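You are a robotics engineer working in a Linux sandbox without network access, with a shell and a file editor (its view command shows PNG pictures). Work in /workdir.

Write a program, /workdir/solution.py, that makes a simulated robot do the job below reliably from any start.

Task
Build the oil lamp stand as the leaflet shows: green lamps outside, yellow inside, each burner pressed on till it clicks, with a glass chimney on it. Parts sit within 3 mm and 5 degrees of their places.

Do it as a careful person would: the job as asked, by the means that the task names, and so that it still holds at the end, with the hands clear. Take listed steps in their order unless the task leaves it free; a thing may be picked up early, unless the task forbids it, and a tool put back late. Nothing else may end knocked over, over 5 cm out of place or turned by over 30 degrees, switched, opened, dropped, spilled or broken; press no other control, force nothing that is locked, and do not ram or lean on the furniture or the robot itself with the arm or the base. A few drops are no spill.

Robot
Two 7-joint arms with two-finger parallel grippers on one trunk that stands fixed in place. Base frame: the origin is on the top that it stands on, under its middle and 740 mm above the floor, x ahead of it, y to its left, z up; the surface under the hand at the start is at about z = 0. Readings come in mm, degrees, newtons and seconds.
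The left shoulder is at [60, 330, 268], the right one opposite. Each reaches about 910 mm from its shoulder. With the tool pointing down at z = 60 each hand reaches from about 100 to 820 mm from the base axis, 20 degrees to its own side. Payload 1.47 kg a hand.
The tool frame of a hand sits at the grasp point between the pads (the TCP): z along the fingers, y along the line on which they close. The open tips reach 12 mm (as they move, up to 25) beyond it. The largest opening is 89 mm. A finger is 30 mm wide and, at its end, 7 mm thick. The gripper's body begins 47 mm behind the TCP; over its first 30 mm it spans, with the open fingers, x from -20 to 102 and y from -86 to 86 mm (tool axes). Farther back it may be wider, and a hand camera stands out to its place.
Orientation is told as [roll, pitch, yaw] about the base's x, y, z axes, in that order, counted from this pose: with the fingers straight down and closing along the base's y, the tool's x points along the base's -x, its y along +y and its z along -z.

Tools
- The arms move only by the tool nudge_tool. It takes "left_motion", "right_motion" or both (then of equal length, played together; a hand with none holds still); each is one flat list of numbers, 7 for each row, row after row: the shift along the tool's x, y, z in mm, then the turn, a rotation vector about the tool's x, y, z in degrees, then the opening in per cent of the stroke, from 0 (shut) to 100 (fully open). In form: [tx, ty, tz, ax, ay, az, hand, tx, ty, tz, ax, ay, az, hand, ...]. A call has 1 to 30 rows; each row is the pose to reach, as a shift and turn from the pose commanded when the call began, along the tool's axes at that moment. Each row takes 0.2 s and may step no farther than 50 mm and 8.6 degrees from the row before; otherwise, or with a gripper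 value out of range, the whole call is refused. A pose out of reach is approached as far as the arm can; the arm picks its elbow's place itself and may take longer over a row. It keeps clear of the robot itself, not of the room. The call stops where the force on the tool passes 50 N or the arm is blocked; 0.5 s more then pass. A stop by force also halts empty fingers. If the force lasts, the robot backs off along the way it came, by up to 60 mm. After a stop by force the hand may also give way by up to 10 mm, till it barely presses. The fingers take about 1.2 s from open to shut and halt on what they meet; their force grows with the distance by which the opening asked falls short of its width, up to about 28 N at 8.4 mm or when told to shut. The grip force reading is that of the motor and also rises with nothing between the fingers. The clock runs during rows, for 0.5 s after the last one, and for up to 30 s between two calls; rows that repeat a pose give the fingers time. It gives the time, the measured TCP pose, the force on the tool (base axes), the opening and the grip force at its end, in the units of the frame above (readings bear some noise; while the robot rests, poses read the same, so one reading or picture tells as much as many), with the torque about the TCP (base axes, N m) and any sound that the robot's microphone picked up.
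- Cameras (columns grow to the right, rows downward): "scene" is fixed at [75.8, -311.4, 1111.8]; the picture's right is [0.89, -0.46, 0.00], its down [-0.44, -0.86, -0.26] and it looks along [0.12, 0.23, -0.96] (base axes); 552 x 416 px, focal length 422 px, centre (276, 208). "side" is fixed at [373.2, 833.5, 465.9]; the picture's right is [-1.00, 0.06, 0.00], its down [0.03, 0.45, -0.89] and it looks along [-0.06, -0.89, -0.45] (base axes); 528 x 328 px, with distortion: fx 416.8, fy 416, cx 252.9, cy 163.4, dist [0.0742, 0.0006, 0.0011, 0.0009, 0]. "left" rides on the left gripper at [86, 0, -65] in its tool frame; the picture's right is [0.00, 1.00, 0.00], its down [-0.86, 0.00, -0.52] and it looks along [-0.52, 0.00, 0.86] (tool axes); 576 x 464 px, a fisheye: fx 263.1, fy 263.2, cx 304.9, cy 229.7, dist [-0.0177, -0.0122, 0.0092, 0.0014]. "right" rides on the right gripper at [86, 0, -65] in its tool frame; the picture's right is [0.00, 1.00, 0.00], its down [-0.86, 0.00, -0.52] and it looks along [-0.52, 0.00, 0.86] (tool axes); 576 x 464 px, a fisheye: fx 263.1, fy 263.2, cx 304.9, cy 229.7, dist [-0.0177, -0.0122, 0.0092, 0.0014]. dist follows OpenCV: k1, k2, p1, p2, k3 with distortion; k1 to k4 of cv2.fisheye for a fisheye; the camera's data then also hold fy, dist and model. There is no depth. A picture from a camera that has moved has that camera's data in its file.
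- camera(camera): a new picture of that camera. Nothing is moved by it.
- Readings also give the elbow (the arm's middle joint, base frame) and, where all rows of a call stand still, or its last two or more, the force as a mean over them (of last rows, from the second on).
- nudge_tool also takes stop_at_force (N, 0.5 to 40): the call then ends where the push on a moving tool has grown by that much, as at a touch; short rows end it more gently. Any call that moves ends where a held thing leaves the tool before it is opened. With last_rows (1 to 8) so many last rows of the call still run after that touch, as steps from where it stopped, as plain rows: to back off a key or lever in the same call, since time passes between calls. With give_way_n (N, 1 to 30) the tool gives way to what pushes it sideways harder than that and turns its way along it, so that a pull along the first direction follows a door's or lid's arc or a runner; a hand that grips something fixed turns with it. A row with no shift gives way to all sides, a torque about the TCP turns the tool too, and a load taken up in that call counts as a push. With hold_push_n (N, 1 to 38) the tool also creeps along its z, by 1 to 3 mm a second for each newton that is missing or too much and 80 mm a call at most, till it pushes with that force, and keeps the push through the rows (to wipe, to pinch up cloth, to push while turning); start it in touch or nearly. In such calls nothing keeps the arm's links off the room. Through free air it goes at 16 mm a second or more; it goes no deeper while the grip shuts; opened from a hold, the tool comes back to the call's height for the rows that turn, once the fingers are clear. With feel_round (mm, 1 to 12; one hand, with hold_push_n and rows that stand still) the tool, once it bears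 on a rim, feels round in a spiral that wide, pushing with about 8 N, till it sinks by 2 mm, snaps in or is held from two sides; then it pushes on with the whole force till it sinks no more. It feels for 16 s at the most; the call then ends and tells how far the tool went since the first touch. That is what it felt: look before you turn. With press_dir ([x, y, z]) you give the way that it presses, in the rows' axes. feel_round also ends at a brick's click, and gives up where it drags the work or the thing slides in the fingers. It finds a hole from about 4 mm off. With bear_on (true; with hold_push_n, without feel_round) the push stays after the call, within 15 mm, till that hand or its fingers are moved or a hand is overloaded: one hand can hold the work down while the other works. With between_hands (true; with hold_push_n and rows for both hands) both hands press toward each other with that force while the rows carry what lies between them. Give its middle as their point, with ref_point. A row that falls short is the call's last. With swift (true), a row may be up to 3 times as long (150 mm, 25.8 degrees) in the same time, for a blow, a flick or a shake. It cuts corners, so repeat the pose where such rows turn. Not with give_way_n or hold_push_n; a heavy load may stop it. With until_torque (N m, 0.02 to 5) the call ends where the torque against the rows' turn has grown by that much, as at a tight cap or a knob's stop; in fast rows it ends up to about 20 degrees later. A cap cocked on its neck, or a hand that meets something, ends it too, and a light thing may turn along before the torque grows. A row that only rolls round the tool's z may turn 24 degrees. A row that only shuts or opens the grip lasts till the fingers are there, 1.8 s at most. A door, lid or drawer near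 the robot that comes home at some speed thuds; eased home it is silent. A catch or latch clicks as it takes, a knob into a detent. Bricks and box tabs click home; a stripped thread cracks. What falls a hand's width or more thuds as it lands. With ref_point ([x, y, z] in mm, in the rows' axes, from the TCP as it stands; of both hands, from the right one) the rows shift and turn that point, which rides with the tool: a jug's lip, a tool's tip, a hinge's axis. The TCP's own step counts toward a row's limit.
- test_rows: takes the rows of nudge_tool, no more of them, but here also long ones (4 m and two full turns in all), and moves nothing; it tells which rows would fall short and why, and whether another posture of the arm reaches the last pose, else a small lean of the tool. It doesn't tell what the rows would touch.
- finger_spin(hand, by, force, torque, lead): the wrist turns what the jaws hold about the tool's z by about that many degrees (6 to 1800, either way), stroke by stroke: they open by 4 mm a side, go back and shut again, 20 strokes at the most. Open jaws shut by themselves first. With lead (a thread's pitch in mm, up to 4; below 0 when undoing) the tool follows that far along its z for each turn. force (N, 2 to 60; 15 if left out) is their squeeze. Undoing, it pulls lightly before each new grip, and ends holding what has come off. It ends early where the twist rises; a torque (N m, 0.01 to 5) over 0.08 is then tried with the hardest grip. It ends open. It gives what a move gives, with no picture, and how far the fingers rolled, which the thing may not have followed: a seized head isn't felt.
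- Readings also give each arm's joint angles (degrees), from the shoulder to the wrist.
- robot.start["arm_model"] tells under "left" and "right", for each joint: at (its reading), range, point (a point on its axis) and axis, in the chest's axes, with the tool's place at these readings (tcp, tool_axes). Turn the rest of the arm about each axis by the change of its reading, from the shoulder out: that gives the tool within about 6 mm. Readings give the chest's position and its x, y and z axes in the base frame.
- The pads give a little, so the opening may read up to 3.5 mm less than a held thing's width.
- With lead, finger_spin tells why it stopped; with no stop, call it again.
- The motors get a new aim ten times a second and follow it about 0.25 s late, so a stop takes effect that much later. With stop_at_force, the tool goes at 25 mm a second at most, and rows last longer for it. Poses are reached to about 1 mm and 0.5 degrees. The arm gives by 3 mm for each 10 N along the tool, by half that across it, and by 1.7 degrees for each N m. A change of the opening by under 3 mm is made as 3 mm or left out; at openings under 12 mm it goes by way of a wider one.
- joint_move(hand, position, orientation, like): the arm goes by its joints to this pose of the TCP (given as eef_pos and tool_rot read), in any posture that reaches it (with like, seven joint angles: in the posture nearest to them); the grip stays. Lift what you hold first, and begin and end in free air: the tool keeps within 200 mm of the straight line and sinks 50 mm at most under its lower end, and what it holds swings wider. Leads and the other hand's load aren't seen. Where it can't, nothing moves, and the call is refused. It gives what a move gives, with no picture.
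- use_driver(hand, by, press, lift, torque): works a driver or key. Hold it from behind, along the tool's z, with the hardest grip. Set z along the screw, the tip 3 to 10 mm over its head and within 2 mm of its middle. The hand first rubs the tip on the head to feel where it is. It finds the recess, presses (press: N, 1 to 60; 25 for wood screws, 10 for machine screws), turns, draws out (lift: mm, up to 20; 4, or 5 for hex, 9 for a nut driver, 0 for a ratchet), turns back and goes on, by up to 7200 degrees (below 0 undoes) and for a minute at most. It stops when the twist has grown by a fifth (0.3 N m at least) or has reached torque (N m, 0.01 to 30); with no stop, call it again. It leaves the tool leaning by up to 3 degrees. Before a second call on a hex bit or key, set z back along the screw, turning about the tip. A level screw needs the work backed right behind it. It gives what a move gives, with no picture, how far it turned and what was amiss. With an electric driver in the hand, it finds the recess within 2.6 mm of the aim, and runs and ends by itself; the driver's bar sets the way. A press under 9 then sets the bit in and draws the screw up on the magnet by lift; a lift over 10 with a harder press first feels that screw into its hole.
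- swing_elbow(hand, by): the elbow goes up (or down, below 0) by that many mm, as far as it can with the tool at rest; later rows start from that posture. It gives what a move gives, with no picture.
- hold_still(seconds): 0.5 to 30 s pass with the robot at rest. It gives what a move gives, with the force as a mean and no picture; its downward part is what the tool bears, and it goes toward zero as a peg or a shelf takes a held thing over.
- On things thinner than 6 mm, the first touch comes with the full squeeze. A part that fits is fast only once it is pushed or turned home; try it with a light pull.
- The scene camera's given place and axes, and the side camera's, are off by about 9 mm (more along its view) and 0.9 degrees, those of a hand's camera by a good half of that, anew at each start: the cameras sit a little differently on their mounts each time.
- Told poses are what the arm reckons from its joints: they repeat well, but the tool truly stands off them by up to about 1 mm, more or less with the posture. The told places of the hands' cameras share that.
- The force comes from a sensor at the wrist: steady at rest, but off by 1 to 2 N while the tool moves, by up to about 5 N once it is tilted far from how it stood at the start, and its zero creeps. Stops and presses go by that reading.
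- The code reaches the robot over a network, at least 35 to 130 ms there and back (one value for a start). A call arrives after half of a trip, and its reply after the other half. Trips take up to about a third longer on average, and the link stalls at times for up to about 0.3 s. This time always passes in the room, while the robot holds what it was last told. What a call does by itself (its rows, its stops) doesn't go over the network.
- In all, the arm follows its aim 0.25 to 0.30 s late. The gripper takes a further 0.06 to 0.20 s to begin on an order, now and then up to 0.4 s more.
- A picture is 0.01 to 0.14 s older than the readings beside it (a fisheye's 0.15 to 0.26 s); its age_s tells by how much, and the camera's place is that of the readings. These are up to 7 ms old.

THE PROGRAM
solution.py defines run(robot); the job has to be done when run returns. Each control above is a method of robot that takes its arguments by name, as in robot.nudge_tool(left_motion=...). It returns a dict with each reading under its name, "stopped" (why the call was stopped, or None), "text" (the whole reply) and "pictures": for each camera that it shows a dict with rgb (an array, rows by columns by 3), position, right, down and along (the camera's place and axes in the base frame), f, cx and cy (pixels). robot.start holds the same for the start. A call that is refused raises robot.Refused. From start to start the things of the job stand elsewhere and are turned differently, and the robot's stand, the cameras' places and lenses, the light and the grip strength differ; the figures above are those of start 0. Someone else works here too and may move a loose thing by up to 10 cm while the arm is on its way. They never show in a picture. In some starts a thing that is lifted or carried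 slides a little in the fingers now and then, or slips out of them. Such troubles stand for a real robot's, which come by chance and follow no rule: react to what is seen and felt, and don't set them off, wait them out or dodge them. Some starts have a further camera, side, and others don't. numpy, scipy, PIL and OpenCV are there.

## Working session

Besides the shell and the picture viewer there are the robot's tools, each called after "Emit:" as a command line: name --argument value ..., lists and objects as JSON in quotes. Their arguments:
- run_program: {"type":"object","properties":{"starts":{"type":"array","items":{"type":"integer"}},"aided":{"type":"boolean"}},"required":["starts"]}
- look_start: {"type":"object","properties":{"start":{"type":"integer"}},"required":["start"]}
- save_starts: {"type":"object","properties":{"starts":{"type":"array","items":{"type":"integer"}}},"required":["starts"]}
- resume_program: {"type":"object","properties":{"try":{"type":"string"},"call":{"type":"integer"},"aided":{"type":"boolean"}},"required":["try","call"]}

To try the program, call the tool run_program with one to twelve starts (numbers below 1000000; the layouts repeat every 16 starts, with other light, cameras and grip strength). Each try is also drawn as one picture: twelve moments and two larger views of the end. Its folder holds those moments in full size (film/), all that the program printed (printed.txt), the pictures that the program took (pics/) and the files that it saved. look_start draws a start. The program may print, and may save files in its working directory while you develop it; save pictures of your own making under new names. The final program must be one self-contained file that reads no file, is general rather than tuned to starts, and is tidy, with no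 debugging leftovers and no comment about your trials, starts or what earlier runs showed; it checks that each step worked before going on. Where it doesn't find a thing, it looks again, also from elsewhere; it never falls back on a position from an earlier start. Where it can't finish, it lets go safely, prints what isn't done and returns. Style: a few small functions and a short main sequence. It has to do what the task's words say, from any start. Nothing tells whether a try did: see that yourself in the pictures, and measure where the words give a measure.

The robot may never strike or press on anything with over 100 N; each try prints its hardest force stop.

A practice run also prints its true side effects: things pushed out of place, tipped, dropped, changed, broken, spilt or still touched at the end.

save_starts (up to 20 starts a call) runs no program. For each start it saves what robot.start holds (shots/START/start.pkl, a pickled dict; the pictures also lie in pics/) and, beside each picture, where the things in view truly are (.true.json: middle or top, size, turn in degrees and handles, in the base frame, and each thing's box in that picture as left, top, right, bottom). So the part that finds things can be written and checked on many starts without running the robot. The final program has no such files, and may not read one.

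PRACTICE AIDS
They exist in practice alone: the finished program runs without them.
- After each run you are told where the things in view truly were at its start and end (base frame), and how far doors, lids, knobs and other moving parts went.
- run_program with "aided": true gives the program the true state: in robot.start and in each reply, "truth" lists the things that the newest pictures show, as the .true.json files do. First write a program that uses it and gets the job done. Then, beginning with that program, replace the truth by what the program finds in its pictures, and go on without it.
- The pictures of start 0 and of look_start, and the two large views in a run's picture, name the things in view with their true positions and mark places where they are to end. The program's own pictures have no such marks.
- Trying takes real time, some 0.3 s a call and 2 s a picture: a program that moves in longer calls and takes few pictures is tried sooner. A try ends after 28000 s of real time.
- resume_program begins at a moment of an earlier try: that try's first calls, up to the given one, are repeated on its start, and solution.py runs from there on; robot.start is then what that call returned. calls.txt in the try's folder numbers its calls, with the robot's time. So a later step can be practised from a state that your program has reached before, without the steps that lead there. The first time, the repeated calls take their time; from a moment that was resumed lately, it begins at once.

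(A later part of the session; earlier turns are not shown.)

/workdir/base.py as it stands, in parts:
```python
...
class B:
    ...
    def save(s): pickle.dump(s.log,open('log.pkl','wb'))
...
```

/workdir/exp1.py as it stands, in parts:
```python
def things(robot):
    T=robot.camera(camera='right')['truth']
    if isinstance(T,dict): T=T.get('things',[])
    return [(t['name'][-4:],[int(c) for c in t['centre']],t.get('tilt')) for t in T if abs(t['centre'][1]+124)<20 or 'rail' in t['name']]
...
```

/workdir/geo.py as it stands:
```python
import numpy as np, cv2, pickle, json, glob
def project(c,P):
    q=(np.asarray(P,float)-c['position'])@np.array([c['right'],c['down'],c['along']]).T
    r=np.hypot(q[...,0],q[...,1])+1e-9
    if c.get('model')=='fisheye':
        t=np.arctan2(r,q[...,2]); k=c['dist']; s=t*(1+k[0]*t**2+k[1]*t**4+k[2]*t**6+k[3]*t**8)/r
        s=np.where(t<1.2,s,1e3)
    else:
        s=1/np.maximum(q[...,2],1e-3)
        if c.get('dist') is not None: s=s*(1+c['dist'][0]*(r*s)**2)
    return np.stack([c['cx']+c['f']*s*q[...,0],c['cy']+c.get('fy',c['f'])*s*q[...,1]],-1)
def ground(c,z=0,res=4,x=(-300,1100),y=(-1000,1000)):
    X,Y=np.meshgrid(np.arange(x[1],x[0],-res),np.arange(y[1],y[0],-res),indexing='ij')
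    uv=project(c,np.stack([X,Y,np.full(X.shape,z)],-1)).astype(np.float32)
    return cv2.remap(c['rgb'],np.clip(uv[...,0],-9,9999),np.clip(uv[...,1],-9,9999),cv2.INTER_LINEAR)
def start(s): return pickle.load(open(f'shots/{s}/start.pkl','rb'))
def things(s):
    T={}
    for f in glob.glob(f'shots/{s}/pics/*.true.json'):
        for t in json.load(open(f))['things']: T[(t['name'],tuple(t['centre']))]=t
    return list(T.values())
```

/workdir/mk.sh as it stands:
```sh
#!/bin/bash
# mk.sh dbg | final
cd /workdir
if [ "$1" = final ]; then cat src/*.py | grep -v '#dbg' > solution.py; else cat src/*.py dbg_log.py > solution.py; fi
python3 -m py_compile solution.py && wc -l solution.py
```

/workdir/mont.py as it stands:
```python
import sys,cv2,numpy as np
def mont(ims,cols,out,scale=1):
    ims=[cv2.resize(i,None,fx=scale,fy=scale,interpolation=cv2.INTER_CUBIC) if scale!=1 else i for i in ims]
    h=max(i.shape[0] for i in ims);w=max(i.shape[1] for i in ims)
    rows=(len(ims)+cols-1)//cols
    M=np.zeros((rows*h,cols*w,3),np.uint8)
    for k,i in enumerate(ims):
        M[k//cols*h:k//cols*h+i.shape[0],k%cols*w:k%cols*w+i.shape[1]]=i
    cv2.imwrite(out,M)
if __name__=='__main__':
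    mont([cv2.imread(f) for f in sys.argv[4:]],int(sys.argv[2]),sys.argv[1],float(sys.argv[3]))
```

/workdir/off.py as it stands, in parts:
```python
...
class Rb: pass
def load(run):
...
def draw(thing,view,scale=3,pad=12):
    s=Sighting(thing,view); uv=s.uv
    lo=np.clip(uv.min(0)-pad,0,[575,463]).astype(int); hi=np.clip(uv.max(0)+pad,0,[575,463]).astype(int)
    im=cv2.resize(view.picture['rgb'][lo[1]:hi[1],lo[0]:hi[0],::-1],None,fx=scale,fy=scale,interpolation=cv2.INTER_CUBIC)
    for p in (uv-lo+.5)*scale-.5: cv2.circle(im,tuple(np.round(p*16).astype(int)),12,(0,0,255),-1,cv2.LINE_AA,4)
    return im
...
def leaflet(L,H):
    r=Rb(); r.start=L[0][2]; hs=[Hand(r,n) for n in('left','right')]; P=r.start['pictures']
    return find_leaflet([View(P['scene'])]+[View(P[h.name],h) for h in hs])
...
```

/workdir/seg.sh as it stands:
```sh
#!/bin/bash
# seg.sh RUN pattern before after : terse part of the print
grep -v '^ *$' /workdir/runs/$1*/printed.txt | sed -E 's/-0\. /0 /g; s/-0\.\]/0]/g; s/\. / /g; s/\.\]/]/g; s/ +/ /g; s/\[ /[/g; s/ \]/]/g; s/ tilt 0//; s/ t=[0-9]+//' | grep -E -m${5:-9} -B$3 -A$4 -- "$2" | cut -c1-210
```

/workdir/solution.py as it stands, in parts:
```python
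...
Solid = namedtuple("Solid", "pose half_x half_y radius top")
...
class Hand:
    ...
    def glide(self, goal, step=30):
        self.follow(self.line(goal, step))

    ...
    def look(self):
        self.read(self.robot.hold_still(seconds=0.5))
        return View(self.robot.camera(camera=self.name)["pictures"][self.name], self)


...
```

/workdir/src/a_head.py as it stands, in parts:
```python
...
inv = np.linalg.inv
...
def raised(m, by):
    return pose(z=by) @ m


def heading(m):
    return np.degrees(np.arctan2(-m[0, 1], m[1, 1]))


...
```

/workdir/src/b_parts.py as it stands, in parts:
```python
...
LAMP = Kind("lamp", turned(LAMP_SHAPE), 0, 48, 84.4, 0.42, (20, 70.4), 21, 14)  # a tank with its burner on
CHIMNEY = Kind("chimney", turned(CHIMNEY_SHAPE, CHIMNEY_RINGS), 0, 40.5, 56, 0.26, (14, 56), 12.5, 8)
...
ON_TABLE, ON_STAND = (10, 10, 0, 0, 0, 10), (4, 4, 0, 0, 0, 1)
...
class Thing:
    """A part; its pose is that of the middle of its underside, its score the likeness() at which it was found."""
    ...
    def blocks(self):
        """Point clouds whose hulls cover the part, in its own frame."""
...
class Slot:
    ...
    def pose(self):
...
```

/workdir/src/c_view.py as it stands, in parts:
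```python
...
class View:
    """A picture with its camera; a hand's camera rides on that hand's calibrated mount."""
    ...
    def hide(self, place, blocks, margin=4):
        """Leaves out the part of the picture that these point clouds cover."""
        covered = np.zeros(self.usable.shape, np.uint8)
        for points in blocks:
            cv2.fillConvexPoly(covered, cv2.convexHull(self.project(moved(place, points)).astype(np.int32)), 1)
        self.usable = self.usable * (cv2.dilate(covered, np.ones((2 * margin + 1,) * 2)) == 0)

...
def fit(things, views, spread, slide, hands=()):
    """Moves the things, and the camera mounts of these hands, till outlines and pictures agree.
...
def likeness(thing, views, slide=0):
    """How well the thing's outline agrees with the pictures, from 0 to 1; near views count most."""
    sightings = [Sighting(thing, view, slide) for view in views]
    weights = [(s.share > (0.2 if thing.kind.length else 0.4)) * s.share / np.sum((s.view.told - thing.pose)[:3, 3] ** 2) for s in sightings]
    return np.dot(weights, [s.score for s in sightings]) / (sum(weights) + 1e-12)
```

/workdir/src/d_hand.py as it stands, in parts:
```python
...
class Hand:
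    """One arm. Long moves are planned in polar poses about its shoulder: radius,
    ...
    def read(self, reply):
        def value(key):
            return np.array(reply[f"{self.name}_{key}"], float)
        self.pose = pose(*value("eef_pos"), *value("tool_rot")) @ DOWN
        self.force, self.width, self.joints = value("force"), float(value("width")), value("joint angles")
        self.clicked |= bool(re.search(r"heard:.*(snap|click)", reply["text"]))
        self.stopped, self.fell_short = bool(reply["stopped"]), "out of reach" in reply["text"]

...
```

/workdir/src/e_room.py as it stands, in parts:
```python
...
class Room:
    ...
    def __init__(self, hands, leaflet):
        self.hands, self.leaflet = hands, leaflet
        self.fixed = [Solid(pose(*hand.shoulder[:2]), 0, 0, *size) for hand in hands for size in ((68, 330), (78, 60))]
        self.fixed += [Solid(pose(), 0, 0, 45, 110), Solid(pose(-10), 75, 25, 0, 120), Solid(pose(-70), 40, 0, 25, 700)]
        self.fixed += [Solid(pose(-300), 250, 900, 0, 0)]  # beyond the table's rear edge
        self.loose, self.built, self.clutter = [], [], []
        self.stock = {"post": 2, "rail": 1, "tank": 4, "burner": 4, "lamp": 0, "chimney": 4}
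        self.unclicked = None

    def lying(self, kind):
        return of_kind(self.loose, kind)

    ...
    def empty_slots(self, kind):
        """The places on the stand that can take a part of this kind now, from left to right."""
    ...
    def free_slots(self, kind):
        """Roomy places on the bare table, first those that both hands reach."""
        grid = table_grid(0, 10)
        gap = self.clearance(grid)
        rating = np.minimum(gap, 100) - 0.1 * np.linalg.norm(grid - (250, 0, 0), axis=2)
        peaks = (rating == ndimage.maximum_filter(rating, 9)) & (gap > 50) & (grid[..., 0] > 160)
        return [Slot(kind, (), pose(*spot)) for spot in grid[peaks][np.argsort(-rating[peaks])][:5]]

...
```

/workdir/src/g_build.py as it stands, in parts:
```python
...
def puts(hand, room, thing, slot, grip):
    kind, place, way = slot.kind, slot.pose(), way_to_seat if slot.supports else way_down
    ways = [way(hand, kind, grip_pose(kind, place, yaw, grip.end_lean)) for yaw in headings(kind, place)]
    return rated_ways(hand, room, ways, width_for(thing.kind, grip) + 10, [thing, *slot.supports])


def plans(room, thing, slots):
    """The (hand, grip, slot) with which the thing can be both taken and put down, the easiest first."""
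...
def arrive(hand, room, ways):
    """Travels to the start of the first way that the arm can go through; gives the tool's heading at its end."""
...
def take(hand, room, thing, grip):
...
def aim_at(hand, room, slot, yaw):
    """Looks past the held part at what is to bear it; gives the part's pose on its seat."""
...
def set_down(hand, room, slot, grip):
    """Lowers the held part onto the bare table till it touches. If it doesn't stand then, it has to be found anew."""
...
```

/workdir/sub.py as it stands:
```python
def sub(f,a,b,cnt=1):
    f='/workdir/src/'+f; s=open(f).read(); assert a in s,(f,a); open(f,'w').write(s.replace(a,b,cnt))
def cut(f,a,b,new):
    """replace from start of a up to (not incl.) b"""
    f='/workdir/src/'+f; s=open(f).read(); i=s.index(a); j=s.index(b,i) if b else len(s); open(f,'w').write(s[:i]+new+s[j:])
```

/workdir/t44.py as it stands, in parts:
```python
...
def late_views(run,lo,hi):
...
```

```bash
cd /workdir && ./seg.sh 063_start94 "mount" 0 0; cat > t50.py <<'E'
from t44 import *
L0,H,V=late_views('063_start94',690,705)
v=V[-1]; print(v.i, v.tool[:3,3])
ims=[]
for start in ((407,-124),(409,-121),(405,-126)):
    t=Thing(LAMP,pose(*start,92)); fit([t],[v],ON_STAND,8); print('lamp',t.pose[:3,3].round(1),likeness(t,[v]))
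ims.append(draw(t,v,5,25))
t=Thing(LAMP,pose(407,-123,92)); ims.append(draw(t,v,5,25)); print(likeness(t,[v]))
for sp in ((4,4,4,0,0,0),(4,4,4,2,2,0)):
    t=Thing(LAMP,pose(407,-124,92)); fit([t],[v],sp,8); print('lamp',t.pose[:3,3].round(1),likeness(t,[v]))
c=Thing(CHIMNEY,pose(406.5,-84.3,235)); fit([c],[v],(4,4,4,0,0,0),4); print('chim',(c.pose[:3,3]-v.tool[:3,3]).round(1),likeness(c,[v]))
ims.append(draw(c,v,4,15))
h=max(i.shape[0] for i in ims)
cv2.imwrite('v/a.png',np.hstack([cv2.copyMakeBorder(i,0,h-i.shape[0],0,4,0) for i in ims]))
E
python3 t50.py
```

```text
 mount [2.83 -2.14 -9.94 -0.09 -0.18 -0.6] [98]
 mount [3.87 -2.81 0.95 -0.33 -0.08 0.49] [115]
704 [406.5 -87.  273.7]
lamp [ 406.1 -123.8   92. ] 0.6295072854886407
lamp [ 406.1 -123.7   92. ] 0.6303097236108689
lamp [ 406.1 -123.7   92. ] 0.630085221379187
0.6112051979178549
lamp [ 406.1 -123.6   91.9] 0.6317170235986739
lamp [ 406.5 -122.5   92.4] 0.6474474322701274
chim [ -0.   1. -39.] 0.4954597519169259
```

View /workdir/v/a.png

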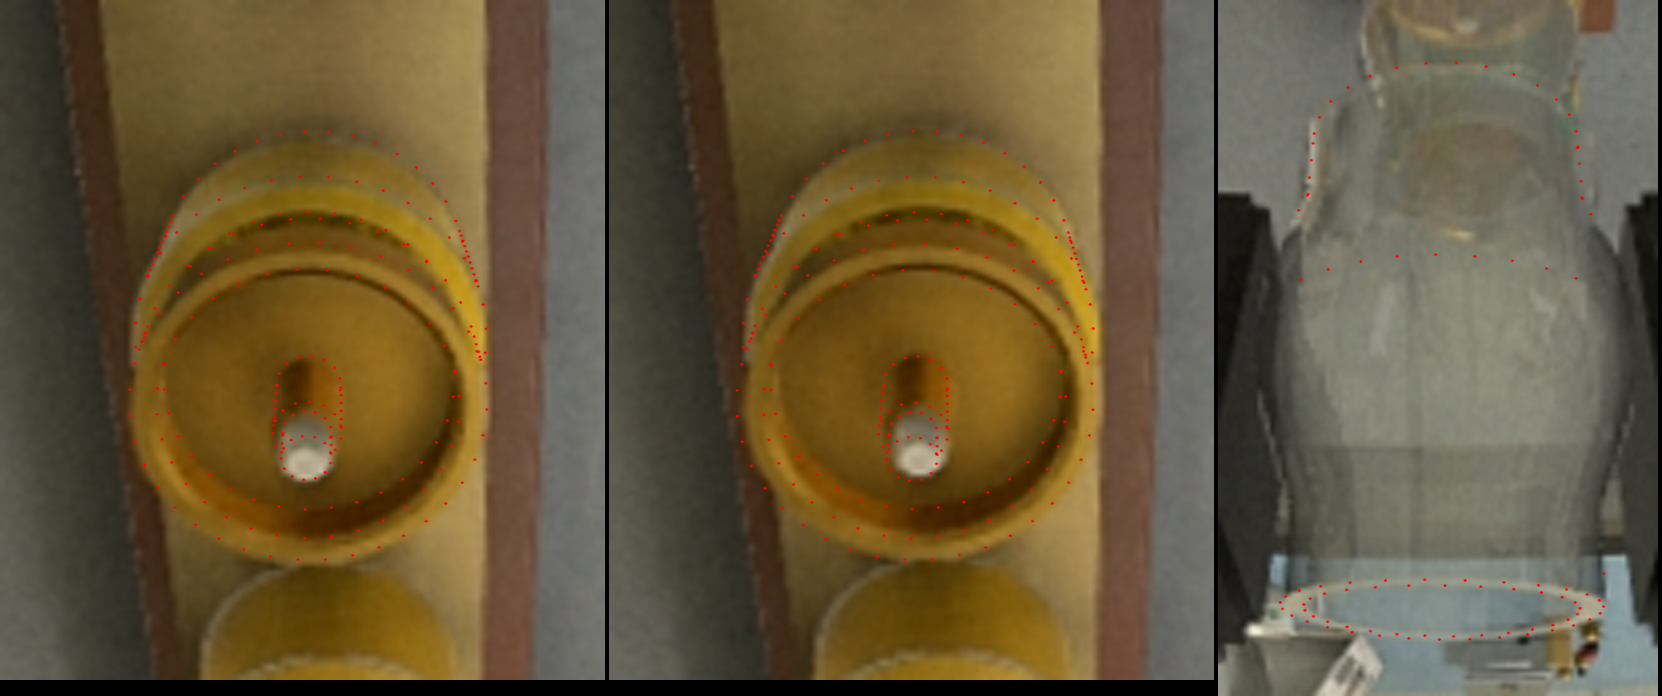

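```bash
cd /workdir && ls -d runs/05[89]* runs/06[23]* | tr '\n' ' '; cat > t51.py <<'E'
"""collects chimney placements: views at pickup, aim, after; poses"""
from off import *
from multiprocessing import Pool
def one(d):
    try: L=pickle.load(open(d+'/log.pkl','rb'))
    except Exception: return []
    P=open(d+'/printed.txt').read(); r=Rb(); r.start=L[0][2]
    H={n:Hand(r,n) for n in('left','right')}
    for h,m in zip(H.values(),re.findall(r'mount \[([^\]]*)\]',P)): h.mount=np.array(m.split(),float)
    pat=r'chimney  \[([^\]]*)\] -> \[([^\]]*)\] \[\d+ t=\d+\] plans ([lr])(-?\d+)\n\s+see chimney.*\[(\d+) t.*\n\s+grip.*\[(\d+) t.*\n\s+slid (\S+).*\[(\d+) t.*\n\s+see lamp.*\n\s+touch.*\[(\d+) t.*\n\s+centre \[([^\]]*)\]\n\s+see chimney.*\[(\d+) t'
    out=[]
    def at(i,h):
        while h.name+'_eef_pos' not in L[i][2]: i-=1
        h.read(L[i][2]); return h.pose.copy()
    for m in re.finditer(pat,P):
        h=H['left' if m[3]=='l' else 'right']; pick,grip,aim,touch,after=(int(m[k]) for k in(5,6,8,9,11))
        def view(i): at(i,h); return View(L[i][2]['pictures'][h.name],h)
        off=np.array(m[10].split(),float); rel=touch+(0.4<np.linalg.norm(off)<4.5)
        out.append(dict(run=d,lean=int(m[4]),src=np.array(m[1].split(),float),dst=np.array(m[2].split(),float),pick=view(pick),aim=view(aim),after=view(after),
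                        grip=at(grip,h),hover=at(touch-1,h),touch=at(touch,h),rel=at(rel,h),off=off,call=aim))
    return out
if __name__=='__main__':
    D=sum(Pool(3).map(one,sorted(glob.glob('runs/05[89]*')+glob.glob('runs/06[23]*'))),[])
    for d in D:
        for k in('pick','aim','after'): d[k].hand.robot=None
    pickle.dump(D,open('/tmp/chim.pkl','wb')); print(len(D))
E
python3 t51.py
```

```text
runs/058_start80 runs/058_start81 runs/058_start82 runs/058_start83 runs/059_start84 runs/059_start85 runs/059_start86 runs/059_start87 runs/059_start88 runs/059_start93 runs/059_start95 runs/059_start96 runs/062_start101 runs/062_start109 runs/062_start112 runs/062_start89 runs/062_start90 runs/062_start91 runs/063_start100 runs/063_start92 runs/063_start94 runs/063_start97 runs/063_start98 runs/063_start99 58
```

```bash
cd /workdir && cat > t52.py <<'E'
from off import *
D=pickle.load(open('/tmp/chim.pkl','rb'))
def F(kind,place,views,spread,slide):
    t=Thing(kind,place); fit([t],views,spread,slide); return t
R=[]
for d in D:
    pick,aim,after=d['pick'],d['aim'],d['after']
    src=F(CHIMNEY,pose(*d['src']),[pick],ON_TABLE,24)
    g0=inv(d['grip'])@pose(*src.pose[:3,3],yaw=heading(d['grip'])); g0[1,3]=0
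    held=F(CHIMNEY,aim.tool@g0,[aim],(3,3,1,0,0,0),3); g1=inv(aim.tool)@held.pose
    held2=F(CHIMNEY,aim.tool@g0,[aim],(3,3,1,2,2,0),3); g2=inv(aim.tool)@held2.pose
    aim.hide(aim.tool@g0,held.blocks(),6)
    l0=F(LAMP,pose(*d['dst'][:2],92),[aim],ON_STAND,8)
    l1=F(LAMP,pose(*d['dst'][:2],92),[aim],(4,4,2,0,0,0),8)
    la=F(LAMP,l0.pose,[after],(4,4,1,0,0,0),4)
    ca=F(CHIMNEY,raised(la.pose,62.2),[after],(4,4,0,0,0,0),4)
    T=pose(yaw=-heading(d['rel']))[:3,:3]
    r=T@(ca.pose-la.pose)[:3,3]
    P=[T@(d['rel']@g-l.pose)[:3,3] for g in(g0,g1,g2) for l in(l0,l1)]
    R.append([r[:2]]+[p[:2] for p in P]+[(T@(la.pose-l0.pose)[:3,3])[:2]])
    print(d['run'][9:],d['lean'],'r',r[:2].round(1),'pred',*[p[:2].round(1) for p in P[::2]],'lampmove',R[-1][-1].round(1),'dz %.1f %.1f'%(l1.pose[2,3]-92,(held.pose-aim.tool@g0)[2,3]),'lk %.2f %.2f'%(likeness(la,[after]),likeness(ca,[after])))
R=np.array(R); np.save('/tmp/R.npy',R)
for k in range(1,7): e=R[:,0]-R[:,k]; print(k,e.mean(0).round(2),e.std(0).round(2),np.percentile(np.hypot(*e.T),[50,90,100]).round(2))
print(np.percentile(np.hypot(*R[:,0].T),[50,90,100]).round(2))
E
python3 t52.py | sed -E 's/ +/ /g; s/\[ /[/g; s/ \]/]/g'
```

```text
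start84 0 r [-0.1 -0.2] pred [0.2 -0.1] [-0.2 0.1] [-0. -0.1] lampmove [0.5 -0.1] dz -1.2 1.1 lk 0.69 0.57
start84 0 r [-0.3 0.3] pred [-0.1 -0.6] [-0.5 -0.6] [1.1 -0.6] lampmove [-0.8 -0.3] dz 2.0 1.1 lk 0.58 0.68
start84 0 r [-0.3 0.3] pred [-0.6 1.1] [-0.7 1.3] [1. 0.5] lampmove [-0.6 0.6] dz 0.4 0.4 lk 0.58 0.72
start84 0 r [-0. 0.5] pred [1. 0.3] [0.6 0.5] [0.6 0.3] lampmove [0.9 0.1] dz -1.7 1.0 lk 0.58 0.63
start86 0 r [-1.8 -0.3] pred [-0.5 -1.] [-1.1 -1.] [-1.4 -0.6] lampmove [0.5 -0.] dz -2.8 0.0 lk 0.51 0.50
start86 0 r [-0.6 -0.4] pred [0.2 -1.4] [-0.7 -1.2] [-0.7 -1.1] lampmove [0.1 -0.3] dz -2.6 -0.2 lk 0.48 0.58
start86 -15 r [-0.5 0.1] pred [0.9 -0.3] [-0.2 0.] [0. -0.4] lampmove [0.6 0.] dz -0.3 0.4 lk 0.48 0.58
start86 0 r [-0.9 -0.] pred [0.4 -0.5] [-0.4 0.3] [-0.3 0.9] lampmove [0.2 0.] dz -2.4 0.6 lk 0.49 0.53
start87 0 r [0.2 -0.1] pred [-0.1 -0.1] [-0.6 0.3] [0.3 0.7] lampmove [0.5 0.] dz -2.7 0.4 lk 0.59 0.67
start87 0 r [-0.4 1.1] pred [-0.4 0.] [-1.2 0.3] [-1.2 1.2] lampmove [0.1 -0.5] dz -1.8 0.8 lk 0.52 0.68
start87 15 r [-0.7 -0.3] pred [0.9 0.2] [0.4 0.3] [2.2 0.5] lampmove [0.5 0.4] dz 2.4 1.1 lk 0.48 0.73
start87 0 r [0.2 0.3] pred [1.2 0.3] [0.7 0.4] [2.3 -0.5] lampmove [0.5 -0.] dz -2.0 0.5 lk 0.58 0.67
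start95 0 r [-1.6 0.3] pred [-1.1 0.] [-1.1 -1.2] [-1.5 -1.2] lampmove [0.4 0.1] dz -1.9 1.3 lk 0.60 0.53
start95 0 r [-1.4 0.4] pred [-0.8 0.8] [-1.6 1.] [-1.8 2.3] lampmove [-0.7 0.4] dz -0.9 0.7 lk 0.50 0.56
start95 0 r [-1.1 1.2] pred [-0.6 0.8] [-1. 0.9] [-1.1 1.9] lampmove [0.2 -0.2] dz 0.1 0.8 lk 0.51 0.58
start95 0 r [-1. 0.] pred [1.6 -0.1] [1. 0.1] [2.8 0.] lampmove [0.8 0.1] dz -2.4 0.5 lk 0.50 0.57
start101 -15 r [-3.5 -0.2] pred [-0.1 0.7] [0.3 0.9] [0.7 1.3] lampmove [0.4 -0.1] dz -2.5 0.6 lk 0.56 0.41
start101 0 r [-0.4 -0.] pred [-0.3 -0.1] [-0.5 -1.] [-0.6 -1.2] lampmove [0.2 0.3] dz -2.1 -0.5 lk 0.43 0.65
start101 0 r [0.5 0.1] pred [0.4 0.2] [-0.8 0.6] [-0.6 -1.] lampmove [-0.3 0.3] dz -0.9 1.1 lk 0.41 0.64
start101 0 r [-0.7 0.2] pred [0.5 0.4] [1.3 0.1] [1.3 -0.1] lampmove [0.5 0.2] dz -2.1 -0.3 lk 0.47 0.55
start109 -15 r [-4. -0.2] pred [-1.2 0.1] [-2.2 0.3] [-2.4 0.4] lampmove [0.5 0.4] dz -2.3 0.1 lk 0.54 0.37
start109 0 r [-0.7 -0.3] pred [0.5 -0.] [-0.6 0.] [-0.9 -0.5] lampmove [0.4 -0.] dz -1.0 0.7 lk 0.52 0.63
start109 0 r [-0.1 -0.6] pred [1. -0.8] [-0.6 -0.6] [-0.5 -0.3] lampmove [-0. -0.] dz -1.4 1.0 lk 0.55 0.70
start109 0 r [0.6 -0.1] pred [1.5 -0.1] [0.9 0.1] [1.5 1.2] lampmove [0.6 0.2] dz -2.3 0.6 lk 0.58 0.69
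start112 0 r [-0.6 -0.5] pred [-0.6 -1.2] [1.1 -0.7] [1. -0.1] lampmove [0.3 -0.1] dz -2.3 -0.5 lk 0.55 0.60
start112 0 r [-0.5 1.1] pred [0.5 1.] [-0.7 1.1] [1.4 0.6] lampmove [0.4 0.1] dz -2.5 0.7 lk 0.52 0.69
start112 0 r [-0.5 0.1] pred [0.4 -0.9] [-0.8 -0.3] [-0.8 -0.1] lampmove [0.7 -0.1] dz -0.7 1.1 lk 0.44 0.57
start112 -28 r [-1.5 -0.3] pred [-1.2 -0.7] [0.1 -0.2] [-0.8 0.2] lampmove [0.4 -0.1] dz -0.4 0.6 lk 0.67 0.46
start89 0 r [-0.8 0.5] pred [-0. -0.1] [-0.7 0.2] [-0.1 0.7] lampmove [0.5 -0.3] dz -2.0 0.9 lk 0.54 0.61
start89 0 r [-0.6 0.5] pred [0.3 0.4] [-1.1 0.7] [-1.1 0.9] lampmove [0.2 -0.2] dz -1.7 1.0 lk 0.50 0.69
start89 0 r [-0.5 -0.8] pred [0.3 -1.1] [-1.3 -0.7] [-1.5 -1.2] lampmove [-0.1 0.] dz -1.8 1.4 lk 0.50 0.64
start89 0 r [-0.2 -0.8] pred [1.3 -1.4] [2. -1.5] [1.9 -1.9] lampmove [0.7 -0.2] dz -1.6 0.0 lk 0.55 0.64
start90 0 r [-2.8 0.] pred [-0.1 -0.1] [1. 0.4] [-0.3 1.5] lampmove [0. 0.3] dz -0.9 0.6 lk 0.61 0.50
start90 0 r [-1.4 0.1] pred [-0.4 0.] [-1.4 0.4] [0.3 0.8] lampmove [-0.1 -0.5] dz -1.0 1.6 lk 0.47 0.57
start90 0 r [-1.1 0.1] pred [0.8 0.3] [-0.8 0.5] [0.1 -0.4] lampmove [0.7 0.2] dz 0.1 1.2 lk 0.52 0.67
start90 0 r [-0.4 0.7] pred [0.3 0.] [-0.6 0.1] [1.4 -0.1] lampmove [0.4 -0.7] dz -2.1 0.8 lk 0.54 0.54
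start91 0 r [-1.7 0.3] pred [-0.3 0.] [-1.8 0.5] [-1.6 1.5] lampmove [0. -0.] dz -0.9 1.4 lk 0.58 0.58
start91 0 r [-0.5 -0.3] pred [0.1 -0.3] [0.8 -0.1] [0.9 0.5] lampmove [-0.6 0.] dz 0.5 0.7 lk 0.45 0.69
start91 -15 r [-1.1 -0.1] pred [0.7 -0.] [-0.6 0.4] [-0.8 0.7] lampmove [0.1 -0.3] dz 0.8 0.7 lk 0.52 0.64
start91 0 r [-0.7 -0.4] pred [0.6 0.1] [-0.3 0.5] [1.6 -0.1] lampmove [0.3 -0.3] dz -1.9 1.0 lk 0.49 0.53
start92 0 r [-3. -0.3] pred [-0.1 -0.6] [-1.6 -0.5] [0.6 -0.6] lampmove [0.6 -0.1] dz -2.5 0.8 lk 0.57 0.57
start92 0 r [-0.6 -0.2] pred [0.6 -0.3] [-0.6 0.1] [-0.7 -0.3] lampmove [0.6 -0.4] dz -1.3 0.8 lk 0.51 0.64
start92 -15 r [-0.1 -0.2] pred [1. -0.7] [0.1 -0.1] [0.2 0.4] lampmove [0.2 -0.4] dz -0.6 0.7 lk 0.54 0.52
start92 0 r [-1.1 0.2] pred [0.2 0.5] [-0.5 0.7] [-0.5 0.6] lampmove [0.7 0.4] dz -2.0 0.6 lk 0.59 0.69
start94 0 r [-1.4 -0.] pred [-1.2 0.1] [-2.1 0.4] [0. 0.7] lampmove [0.2 0.2] dz -2.4 0.7 lk 0.54 0.55
start94 0 r [-0.7 0.7] pred [0.8 0.3] [-0.7 0.5] [0. 1.1] lampmove [0.5 -0.1] dz -0.6 0.8 lk 0.55 0.71
start97 0 r [-1.8 -0.1] pred [-1.7 -0.3] [-1.9 -0.2] [-2.5 -0.5] lampmove [0.3 -0.] dz -2.6 0.0 lk 0.56 0.65
start97 0 r [-1.1 -0.1] pred [-0.1 -0.4] [-0.8 -0.1] [-0.5 0.6] lampmove [0.6 -0.3] dz -2.9 -0.1 lk 0.53 0.71
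start97 -15 r [-1.2 0.7] pred [0.6 -0.3] [-0.1 -0.1] [-0.1 0.] lampmove [1. 0.] dz -2.0 0.4 lk 0.57 0.68
start97 0 r [-0.3 -0.2] pred [-0. -0.6] [-0.8 -0.1] [-0.9 0.6] lampmove [-0.2 -0.3] dz -2.9 0.4 lk 0.56 0.68
start98 -15 r [-2.2 1.3] pred [-2. -1.2] [-0.8 -1.] [-0.4 -1.] lampmove [-0.9 -0.3] dz -2.7 0.3 lk 0.57 0.44
start98 -15 r [-0. 0.5] pred [1.9 0.2] [1.1 0.3] [3.1 -0.] lampmove [0.7 -0.3] dz 0.6 1.1 lk 0.55 0.57
start98 0 r [0.2 -0.2] pred [0.9 0.1] [-0.6 0.7] [-0.6 0.7] lampmove [0.1 0.1] dz -0.5 1.0 lk 0.51 0.71
start98 -15 r [-0.9 -0.2] pred [0.2 -0.3] [0.6 0.3] [0.6 0.5] lampmove [0.3 0.1] dz -1.7 0.2 lk 0.69 0.49
start99 0 r [0.1 -0.4] pred [0.7 -0.3] [-0.2 -0.] [-0.1 0.1] lampmove [0.5 -0.1] dz -2.6 0.5 lk 0.57 0.65
start99 0 r [-1. -0.4] pred [-0.4 -0.2] [-1.8 0.1] [-1.9 0.] lampmove [-0.4 0.1] dz -0.9 0.7 lk 0.50 0.67
start99 -15 r [-0.2 0.2] pred [0.3 -0.] [-0.3 0.1] [0.3 -0.8] lampmove [0.1 -0.2] dz -1.1 0.8 lk 0.51 0.65
start99 0 r [-1.1 -0.1] pred [0.1 -0.3] [1.3 -0.4] [1.3 -0.6] lampmove [0.9 0.2] dz -2.0 -0.4 lk 0.62 0.61
1 [-1.02 0.22] [0.79 0.53] [1.09 2.27 3.5]
2 [-0.69 0.21] [0.83 0.52] [0.83 2.24 2.76]
3 [-0.45 -0.] [1.05 0.61] [0.82 2.07 3.96]
4 [-0.12 -0.] [1.08 0.6] [1.01 1.7 3.58]
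5 [-0.87 -0.08] [1.24 0.8] [1.21 2.91 4.46]
6 [-0.54 -0.08] [1.29 0.79] [1.19 2.62 3.73]
[0.85 1.8 4.03]
```

```bash
cd /workdir && ls runs/063_start92 runs/063_start92/film; cat rep.py | head -30; ls runs/063_start92/pics | head -5; grep -l truth runs/*/printed.txt | head -3; cat geo.py | head -40
```

```text
runs/063_start92:
calls.txt
film
film.png
log.pkl
pics
printed.txt
solution.py

runs/063_start92/film:
00_0s.png
01_34s.png
02_81s.png
03_151s.png
04_209s.png
05_328s.png
06_453s.png
07_690s.png
08_809s.png
09_950s.png
10_1170s.png
11_1343s.png
"""terse verdict of the last N runs from log.pkl truth / printed.txt"""
import sys,glob,re,pickle,numpy as np
for d in sorted(glob.glob('runs/*'))[-int(sys.argv[1]):]:
    P=[l for l in open(d+'/printed.txt').read().split('\n') if l.strip()]
    steps=[l for l in P if '->' in l]
    print('==',d[5:],len(steps),'moves:',' '.join(l.split()[0][0]+(l.split('plans')[1].split() or ['NONE'])[0].split(':')[0].replace('l0','L').replace('r0','R') for l in steps))
    for l in P:
        if re.search(r'Looking|Not done|Error|Trouble|NoWay|REFUSED|thud|stopped|out of reach|fall short|left the',l): print('   ',l.strip()[:170])
000_left.json
000_left.png
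000_right.json
000_right.png
000_scene.json
runs/002_start1/printed.txt
runs/004_start4/printed.txt
import numpy as np, cv2, pickle, json, glob
def project(c,P):
    q=(np.asarray(P,float)-c['position'])@np.array([c['right'],c['down'],c['along']]).T
    r=np.hypot(q[...,0],q[...,1])+1e-9
    if c.get('model')=='fisheye':
        t=np.arctan2(r,q[...,2]); k=c['dist']; s=t*(1+k[0]*t**2+k[1]*t**4+k[2]*t**6+k[3]*t**8)/r
        s=np.where(t<1.2,s,1e3)
    else:
        s=1/np.maximum(q[...,2],1e-3)
        if c.get('dist') is not None: s=s*(1+c['dist'][0]*(r*s)**2)
    return np.stack([c['cx']+c['f']*s*q[...,0],c['cy']+c.get('fy',c['f'])*s*q[...,1]],-1)
def ground(c,z=0,res=4,x=(-300,1100),y=(-1000,1000)):
    X,Y=np.meshgrid(np.arange(x[1],x[0],-res),np.arange(y[1],y[0],-res),indexing='ij')
    uv=project(c,np.stack([X,Y,np.full(X.shape,z)],-1)).astype(np.float32)
    return cv2.remap(c['rgb'],np.clip(uv[...,0],-9,9999),np.clip(uv[...,1],-9,9999),cv2.INTER_LINEAR)
def start(s): return pickle.load(open(f'shots/{s}/start.pkl','rb'))
def things(s):
    T={}
    for f in glob.glob(f'shots/{s}/pics/*.true.json'):
        for t in json.load(open(f))['things']: T[(t['name'],tuple(t['centre']))]=t
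    return list(T.values())
```

Emit:
save_starts --starts '[96,97,98,99,100,101,102,103,104,105,106,107,108,109,110,111,112,113,114,115]'

```text
shots/96: start.pkl, pics/000_scene.true.json, pics/000_right.true.json, pics/000_left.true.json, pics/000_side.true.json
shots/97: start.pkl, pics/000_scene.true.json, pics/000_right.true.json, pics/000_left.true.json, pics/000_side.true.json
shots/98: start.pkl, pics/000_scene.true.json, pics/000_right.true.json, pics/000_left.true.json, pics/000_side.true.json
shots/99: start.pkl, pics/000_scene.true.json, pics/000_right.true.json, pics/000_left.true.json, pics/000_side.true.json
shots/100: start.pkl, pics/000_scene.true.json, pics/000_right.true.json, pics/000_left.true.json, pics/000_side.true.json
shots/101: start.pkl, pics/000_scene.true.json, pics/000_right.true.json, pics/000_left.true.json, pics/000_side.true.json
shots/102: start.pkl, pics/000_scene.true.json, pics/000_right.true.json, pics/000_left.true.json, pics/000_side.true.json
shots/103: start.pkl, pics/000_scene.true.json, pics/000_right.true.json, pics/000_left.true.json, pics/000_side.true.json
shots/104: start.pkl, pics/000_scene.true.json, pics/000_right.true.json, pics/000_left.true.json, pics/000_side.true.json
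shots/105: start.pkl, pics/000_scene.true.json, pics/000_right.true.json, pics/000_left.true.json, pics/000_side.true.json
shots/106: start.pkl, pics/000_scene.true.json, pics/000_right.true.json, pics/000_left.true.json, pics/000_side.true.json
shots/107: start.pkl, pics/000_scene.true.json, pics/000_right.true.json, pics/000_left.true.json, pics/000_side.true.json
shots/108: start.pkl, pics/000_scene.true.json, pics/000_right.true.json, pics/000_left.true.json, pics/000_side.true.json
shots/109: start.pkl, pics/000_scene.true.json, pics/000_right.true.json, pics/000_left.true.json, pics/000_side.true.json
shots/110: start.pkl, pics/000_scene.true.json, pics/000_right.true.json, pics/000_left.true.json, pics/000_side.true.json
shots/111: start.pkl, pics/000_scene.true.json, pics/000_right.true.json, pics/000_left.true.json, pics/000_side.true.json
shots/112: start.pkl, pics/000_scene.true.json, pics/000_right.true.json, pics/000_left.true.json, pics/000_side.true.json
shots/113: start.pkl, pics/000_scene.true.json, pics/000_right.true.json, pics/000_left.true.json, pics/000_side.true.json
shots/114: start.pkl, pics/000_scene.true.json, pics/000_right.true.json, pics/000_left.true.json, pics/000_side.true.json
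shots/115: start.pkl, pics/000_scene.true.json, pics/000_right.true.json, pics/000_left.true.json, pics/000_side.true.json
```

```bash
cd /workdir && ls shots | wc -l; cat t42.py; du -sh shots runs; df -h . | tail -1
```

```text
36
"""offline planning of whole jobs on shuffled layouts"""
from off import *
import io,contextlib,random,copy
LOG=[]
def take(hand,room,thing,grip):
    (room.built if thing.supports else room.loose).remove(thing); hand.held=thing; LOG.append(thing.kind.name[0]+hand.name[0]+(str(grip.lean) if grip.lean else '')+('b' if grip.back else ''))
def put(hand,room,slot,grip):
    if slot.kind is BURNER:
        tank=slot.supports[0]; room.loose[room.loose.index(tank)]=Thing(LAMP,tank.pose,tank.colour)
        for name, change in (("tank", -1), ("burner", -1), ("lamp", 1)): room.stock[name] += change
    else: room.built.append(Thing(slot.kind,slot.pose(),slot.colour,slot.supports))
    hand.held=None
def set_down(hand,room,slot,grip):
    if hand.held.kind is not TANK or not hand.held.supports: LOG[-1]+='!'
    room.loose.append(Thing(slot.kind,slot.pose(),hand.held.colour)); hand.held=None
import off
off.take,off.put,off.set_down=take,put,set_down
BASE={}
def layout(n):
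    if n%16 not in BASE: BASE[n%16]=true_room(n%16)
    b=BASE[n%16]; room=Room(b.hands,b.leaflet); room.built=[Thing(t.kind,t.pose) for t in b.built]
    room.loose=[Thing(t.kind,t.pose) for t in b.loose]
    small=[t for t in room.loose if t.kind is not RAIL]; P=[t.pose for t in small]
    if n>=16: random.Random(n).shuffle(P)
    for t,p in zip(small,P): t.pose=p
    for t,c in zip([t for t in small if t.kind is TANK],('green','yellow','yellow','green')): t.colour=c
    return room
if __name__=='__main__':
  for n in eval(sys.argv[1]):
    room=layout(n); LOG.clear(); t0=time.time(); res='ok'
    try:
        with contextlib.redirect_stdout(io.StringIO()): build(room)
    except Trouble as e: res='FAIL %s; left: %s'%(e,[(t.kind.name[:2],*t.pose[:2,3].astype(int).tolist()) for t in room.loose])
    print(n,res,round(time.time()-t0),' '.join(l for l in LOG if '!' in l or 'b' in l[2:]),flush=True)
144M	shots
11G	runs
/dev/vda        252G   14G   68G  17% /
```

```bash
cd /workdir && cat > t53.py <<'E'
from off import *
for s in list(range(16))+list(range(96,116)):
    T=geo.things(s); st=geo.start(s); r=Rb(); r.start=st; H=[Hand(r,n) for n in('left','right')]
    f=[t for t in T if 'foot' in t['name']]; lf=leaflet([(0,0,st)],H)
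    print(s,s%16,len(T),f[0]['centre'][:2] if f else None,f[0]['yaw'] if f else None,'leaflet',lf[:2,3].round(),round(heading(lf)),'minx',min(t['centre'][0] for t in T),'maxx',max(t['centre'][0] for t in T),H[0].shoulder)
E
python3 t53.py
```

```text
0 0 16 [448.0, -87.0] -68.0 leaflet [608. -52.] 0 minx 119.0 maxx 507.0 [ 60. 330. 268.]
1 1 16 [386.0, -16.0] -84.0 leaflet [608.  20.] 0 minx 138.0 maxx 556.0 [ 60. 330. 268.]
2 2 16 [431.0, 32.0] -84.0 leaflet [608.  60.] 0 minx 86.0 maxx 547.0 [ 60. 330. 268.]
3 3 16 [417.0, -248.0] -91.0 leaflet [ 616. -300.] 0 minx 115.0 maxx 559.0 [ 60.  330.  268.1]
4 4 16 [426.0, 74.0] 69.0 leaflet [552. -44.] -42 minx -42.0 maxx 771.0 [ 60. 330. 268.]
5 5 16 [397.0, -57.0] -92.0 leaflet [592. -92.] 0 minx 109.0 maxx 565.0 [ 60. 330. 268.]
6 6 16 [327.0, -17.0] 90.0 leaflet [544. -44.] 0 minx -10.0 maxx 566.0 [ 60. 330. 268.]
7 7 16 [368.0, -123.0] -92.0 leaflet [592.  12.] 0 minx 88.0 maxx 622.0 [ 60. 330. 268.]
8 8 16 [354.0, 9.0] -86.0 leaflet [592. -60.] -4 minx 155.0 maxx 567.0 [ 60.  330.  268.2]
9 9 16 [399.0, -63.0] -92.0 leaflet [592.  12.] 0 minx 84.0 maxx 539.0 [ 60.  330.  268.1]
10 10 16 [416.0, 165.0] -99.0 leaflet [600.  68.] 0 minx 178.0 maxx 575.0 [ 60.  330.  268.1]
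11 11 16 [394.0, 216.0] 90.0 leaflet [592. 284.] 0 minx 116.0 maxx 538.0 [ 60.  330.  267.8]
12 12 16 [494.0, -75.0] -98.0 leaflet [624. -60.] 0 minx 164.0 maxx 564.0 [ 60.  330.  267.8]
13 13 16 [503.0, 41.0] 88.0 leaflet [608.  28.] 0 minx 58.0 maxx 603.0 [ 60.  330.  268.1]
14 14 16 [406.0, -84.0] -88.0 leaflet [600. -36.] 0 minx 123.0 maxx 534.0 [ 60.  330.  267.9]
15 15 16 [388.0, 259.0] -89.0 leaflet [576. 212.] 0 minx 106.0 maxx 500.0 [ 60.  330.  268.1]
96 0 16 [448.0, -87.0] -68.0 leaflet [608. -44.] 0 minx 119.0 maxx 507.0 [ 60.  330.  268.1]
97 1 16 [386.0, -16.0] -84.0 leaflet [592.  12.] 4 minx 138.0 maxx 556.0 [ 60. 330. 268.]
98 2 16 [431.0, 32.0] -84.0 leaflet [616.  44.] 0 minx 86.0 maxx 547.0 [ 60.  330.  267.9]
99 3 16 [417.0, -248.0] -91.0 leaflet [ 600. -284.] 0 minx 115.0 maxx 559.0 [ 60.  330.  267.9]
100 4 16 [426.0, 74.0] 69.0 leaflet [552. -28.] -46 minx -42.0 maxx 771.0 [ 60.  330.  267.9]
101 5 16 [397.0, -57.0] -92.0 leaflet [ 592. -108.] 0 minx 109.0 maxx 565.0 [ 60. 330. 268.]
102 6 16 [327.0, -17.0] 90.0 leaflet [544. -36.] 0 minx -10.0 maxx 566.0 [ 60.  330.  268.2]
103 7 16 [368.0, -123.0] -92.0 leaflet [584.  36.] 0 minx 88.0 maxx 622.0 [ 60.  330.  267.9]
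104 8 16 [354.0, 9.0] -86.0 leaflet [608. -84.] 0 minx 155.0 maxx 567.0 [ 60. 330. 268.]
105 9 16 [399.0, -63.0] -92.0 leaflet [600.  12.] 0 minx 84.0 maxx 539.0 [ 60. 330. 268.]
106 10 16 [417.0, 165.0] -99.0 leaflet [600.  60.] 0 minx 178.0 maxx 575.0 [ 60.  330.  268.1]
107 11 16 [394.0, 216.0] 90.0 leaflet [600. 284.] 0 minx 116.0 maxx 538.0 [ 60. 330. 268.]
108 12 16 [494.0, -75.0] -98.0 leaflet [608. -60.] 0 minx 164.0 maxx 564.0 [ 60.  330.  267.9]
109 13 16 [503.0, 41.0] 88.0 leaflet [608.  28.] 0 minx 58.0 maxx 603.0 [ 60.  330.  267.9]
110 14 16 [406.0, -84.0] -88.0 leaflet [608. -36.] 0 minx 123.0 maxx 534.0 [ 60. 330. 268.]
111 15 16 [388.0, 259.0] -89.0 leaflet [600. 212.] 0 minx 106.0 maxx 500.0 [ 60. 330. 268.]
112 0 16 [448.0, -87.0] -68.0 leaflet [600. -44.] 0 minx 119.0 maxx 507.0 [ 60.  330.  267.9]
113 1 16 [386.0, -16.0] -84.0 leaflet [592.   4.] 0 minx 138.0 maxx 556.0 [ 60. 330. 268.]
114 2 16 [431.0, 32.0] -84.0 leaflet [600.  60.] 0 minx 86.0 maxx 547.0 [ 60.  330.  268.1]
115 3 16 [417.0, -248.0] -91.0 leaflet [ 600. -284.] 0 minx 115.0 maxx 559.0 [ 60.  330.  267.9]
```

```bash
cd /workdir && python3 - <<'E'
from sub import *
sub('e_room.py','''        self.fixed += [Solid(pose(-300), 250, 900, 0, 0)]  # beyond the table's rear edge
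''','')
E
cat > exp_chim.py <<'E'

EXP=[]
def _truth(name,near):
    T=REC.last.get('truth') or []
    if isinstance(T,dict): T=T.get('things',[])
    T=[t['centre'] for t in T if t['name']==name]
    return np.array(min(T,key=lambda c:np.linalg.norm(np.array(c[:2])-near[:2,3]))) if T else np.full(3,np.nan)
def experiment(room):
    slots=room.empty_slots(CHIMNEY)
    for thing in list(room.lying(CHIMNEY)):
        hand=None
        for hand,grip,slot in plans(room,thing,slots):
            n0=REC.n
            with suppress(NoWay): take(hand,room,thing,grip)
            if hand.held: break
        if not hand or not hand.held: continue
        base=dict(hand=hand.name,lean=grip.lean,take=(n0,REC.n),grip=hand.grip.copy(),src=thing.pose.copy(),mount=hand.mount.copy())
        for slot in slots:
            with suppress(NoWay):
                place=aim_at(hand,room,slot,arrive(hand,room,puts(hand,room,hand.held,slot,grip)))
                e=dict(base,aim=REC.n,place=place,samples=[],grip2=hand.grip.copy())
                tool=place@inv(hand.grip)
                hand.glide(raised(tool,hand.aim[2,3]-tool[2,3]))
                hand.glide(raised(tool,14),15)
                for d in ((0,0),(1.3,1.7),(-1.6,-1.3)):
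                    if any(d): hand.glide(pose(*d)@raised(tool,14))
                    hand.look(); e['samples'].append((REC.n,hand.pose.copy(),_truth('lamp chimney',place),_truth('wick burner',place)))
                hand.glide(raised(tool,81))
                EXP.append(e); _pickle.dump(EXP,open('exp.pkl','wb'))
        for slot in room.free_slots(CHIMNEY):
            with suppress(NoWay):
                set_down(hand,room,slot,grip); break
_fill_all=fill_all
def fill_all(room,kind):
    if kind is CHIMNEY and not EXP: experiment(room)
    _fill_all(room,kind)
E
./mk.sh dbg && cat exp_chim.py >> solution.py && python3 -m py_compile solution.py
```

```text
1339 solution.py
```

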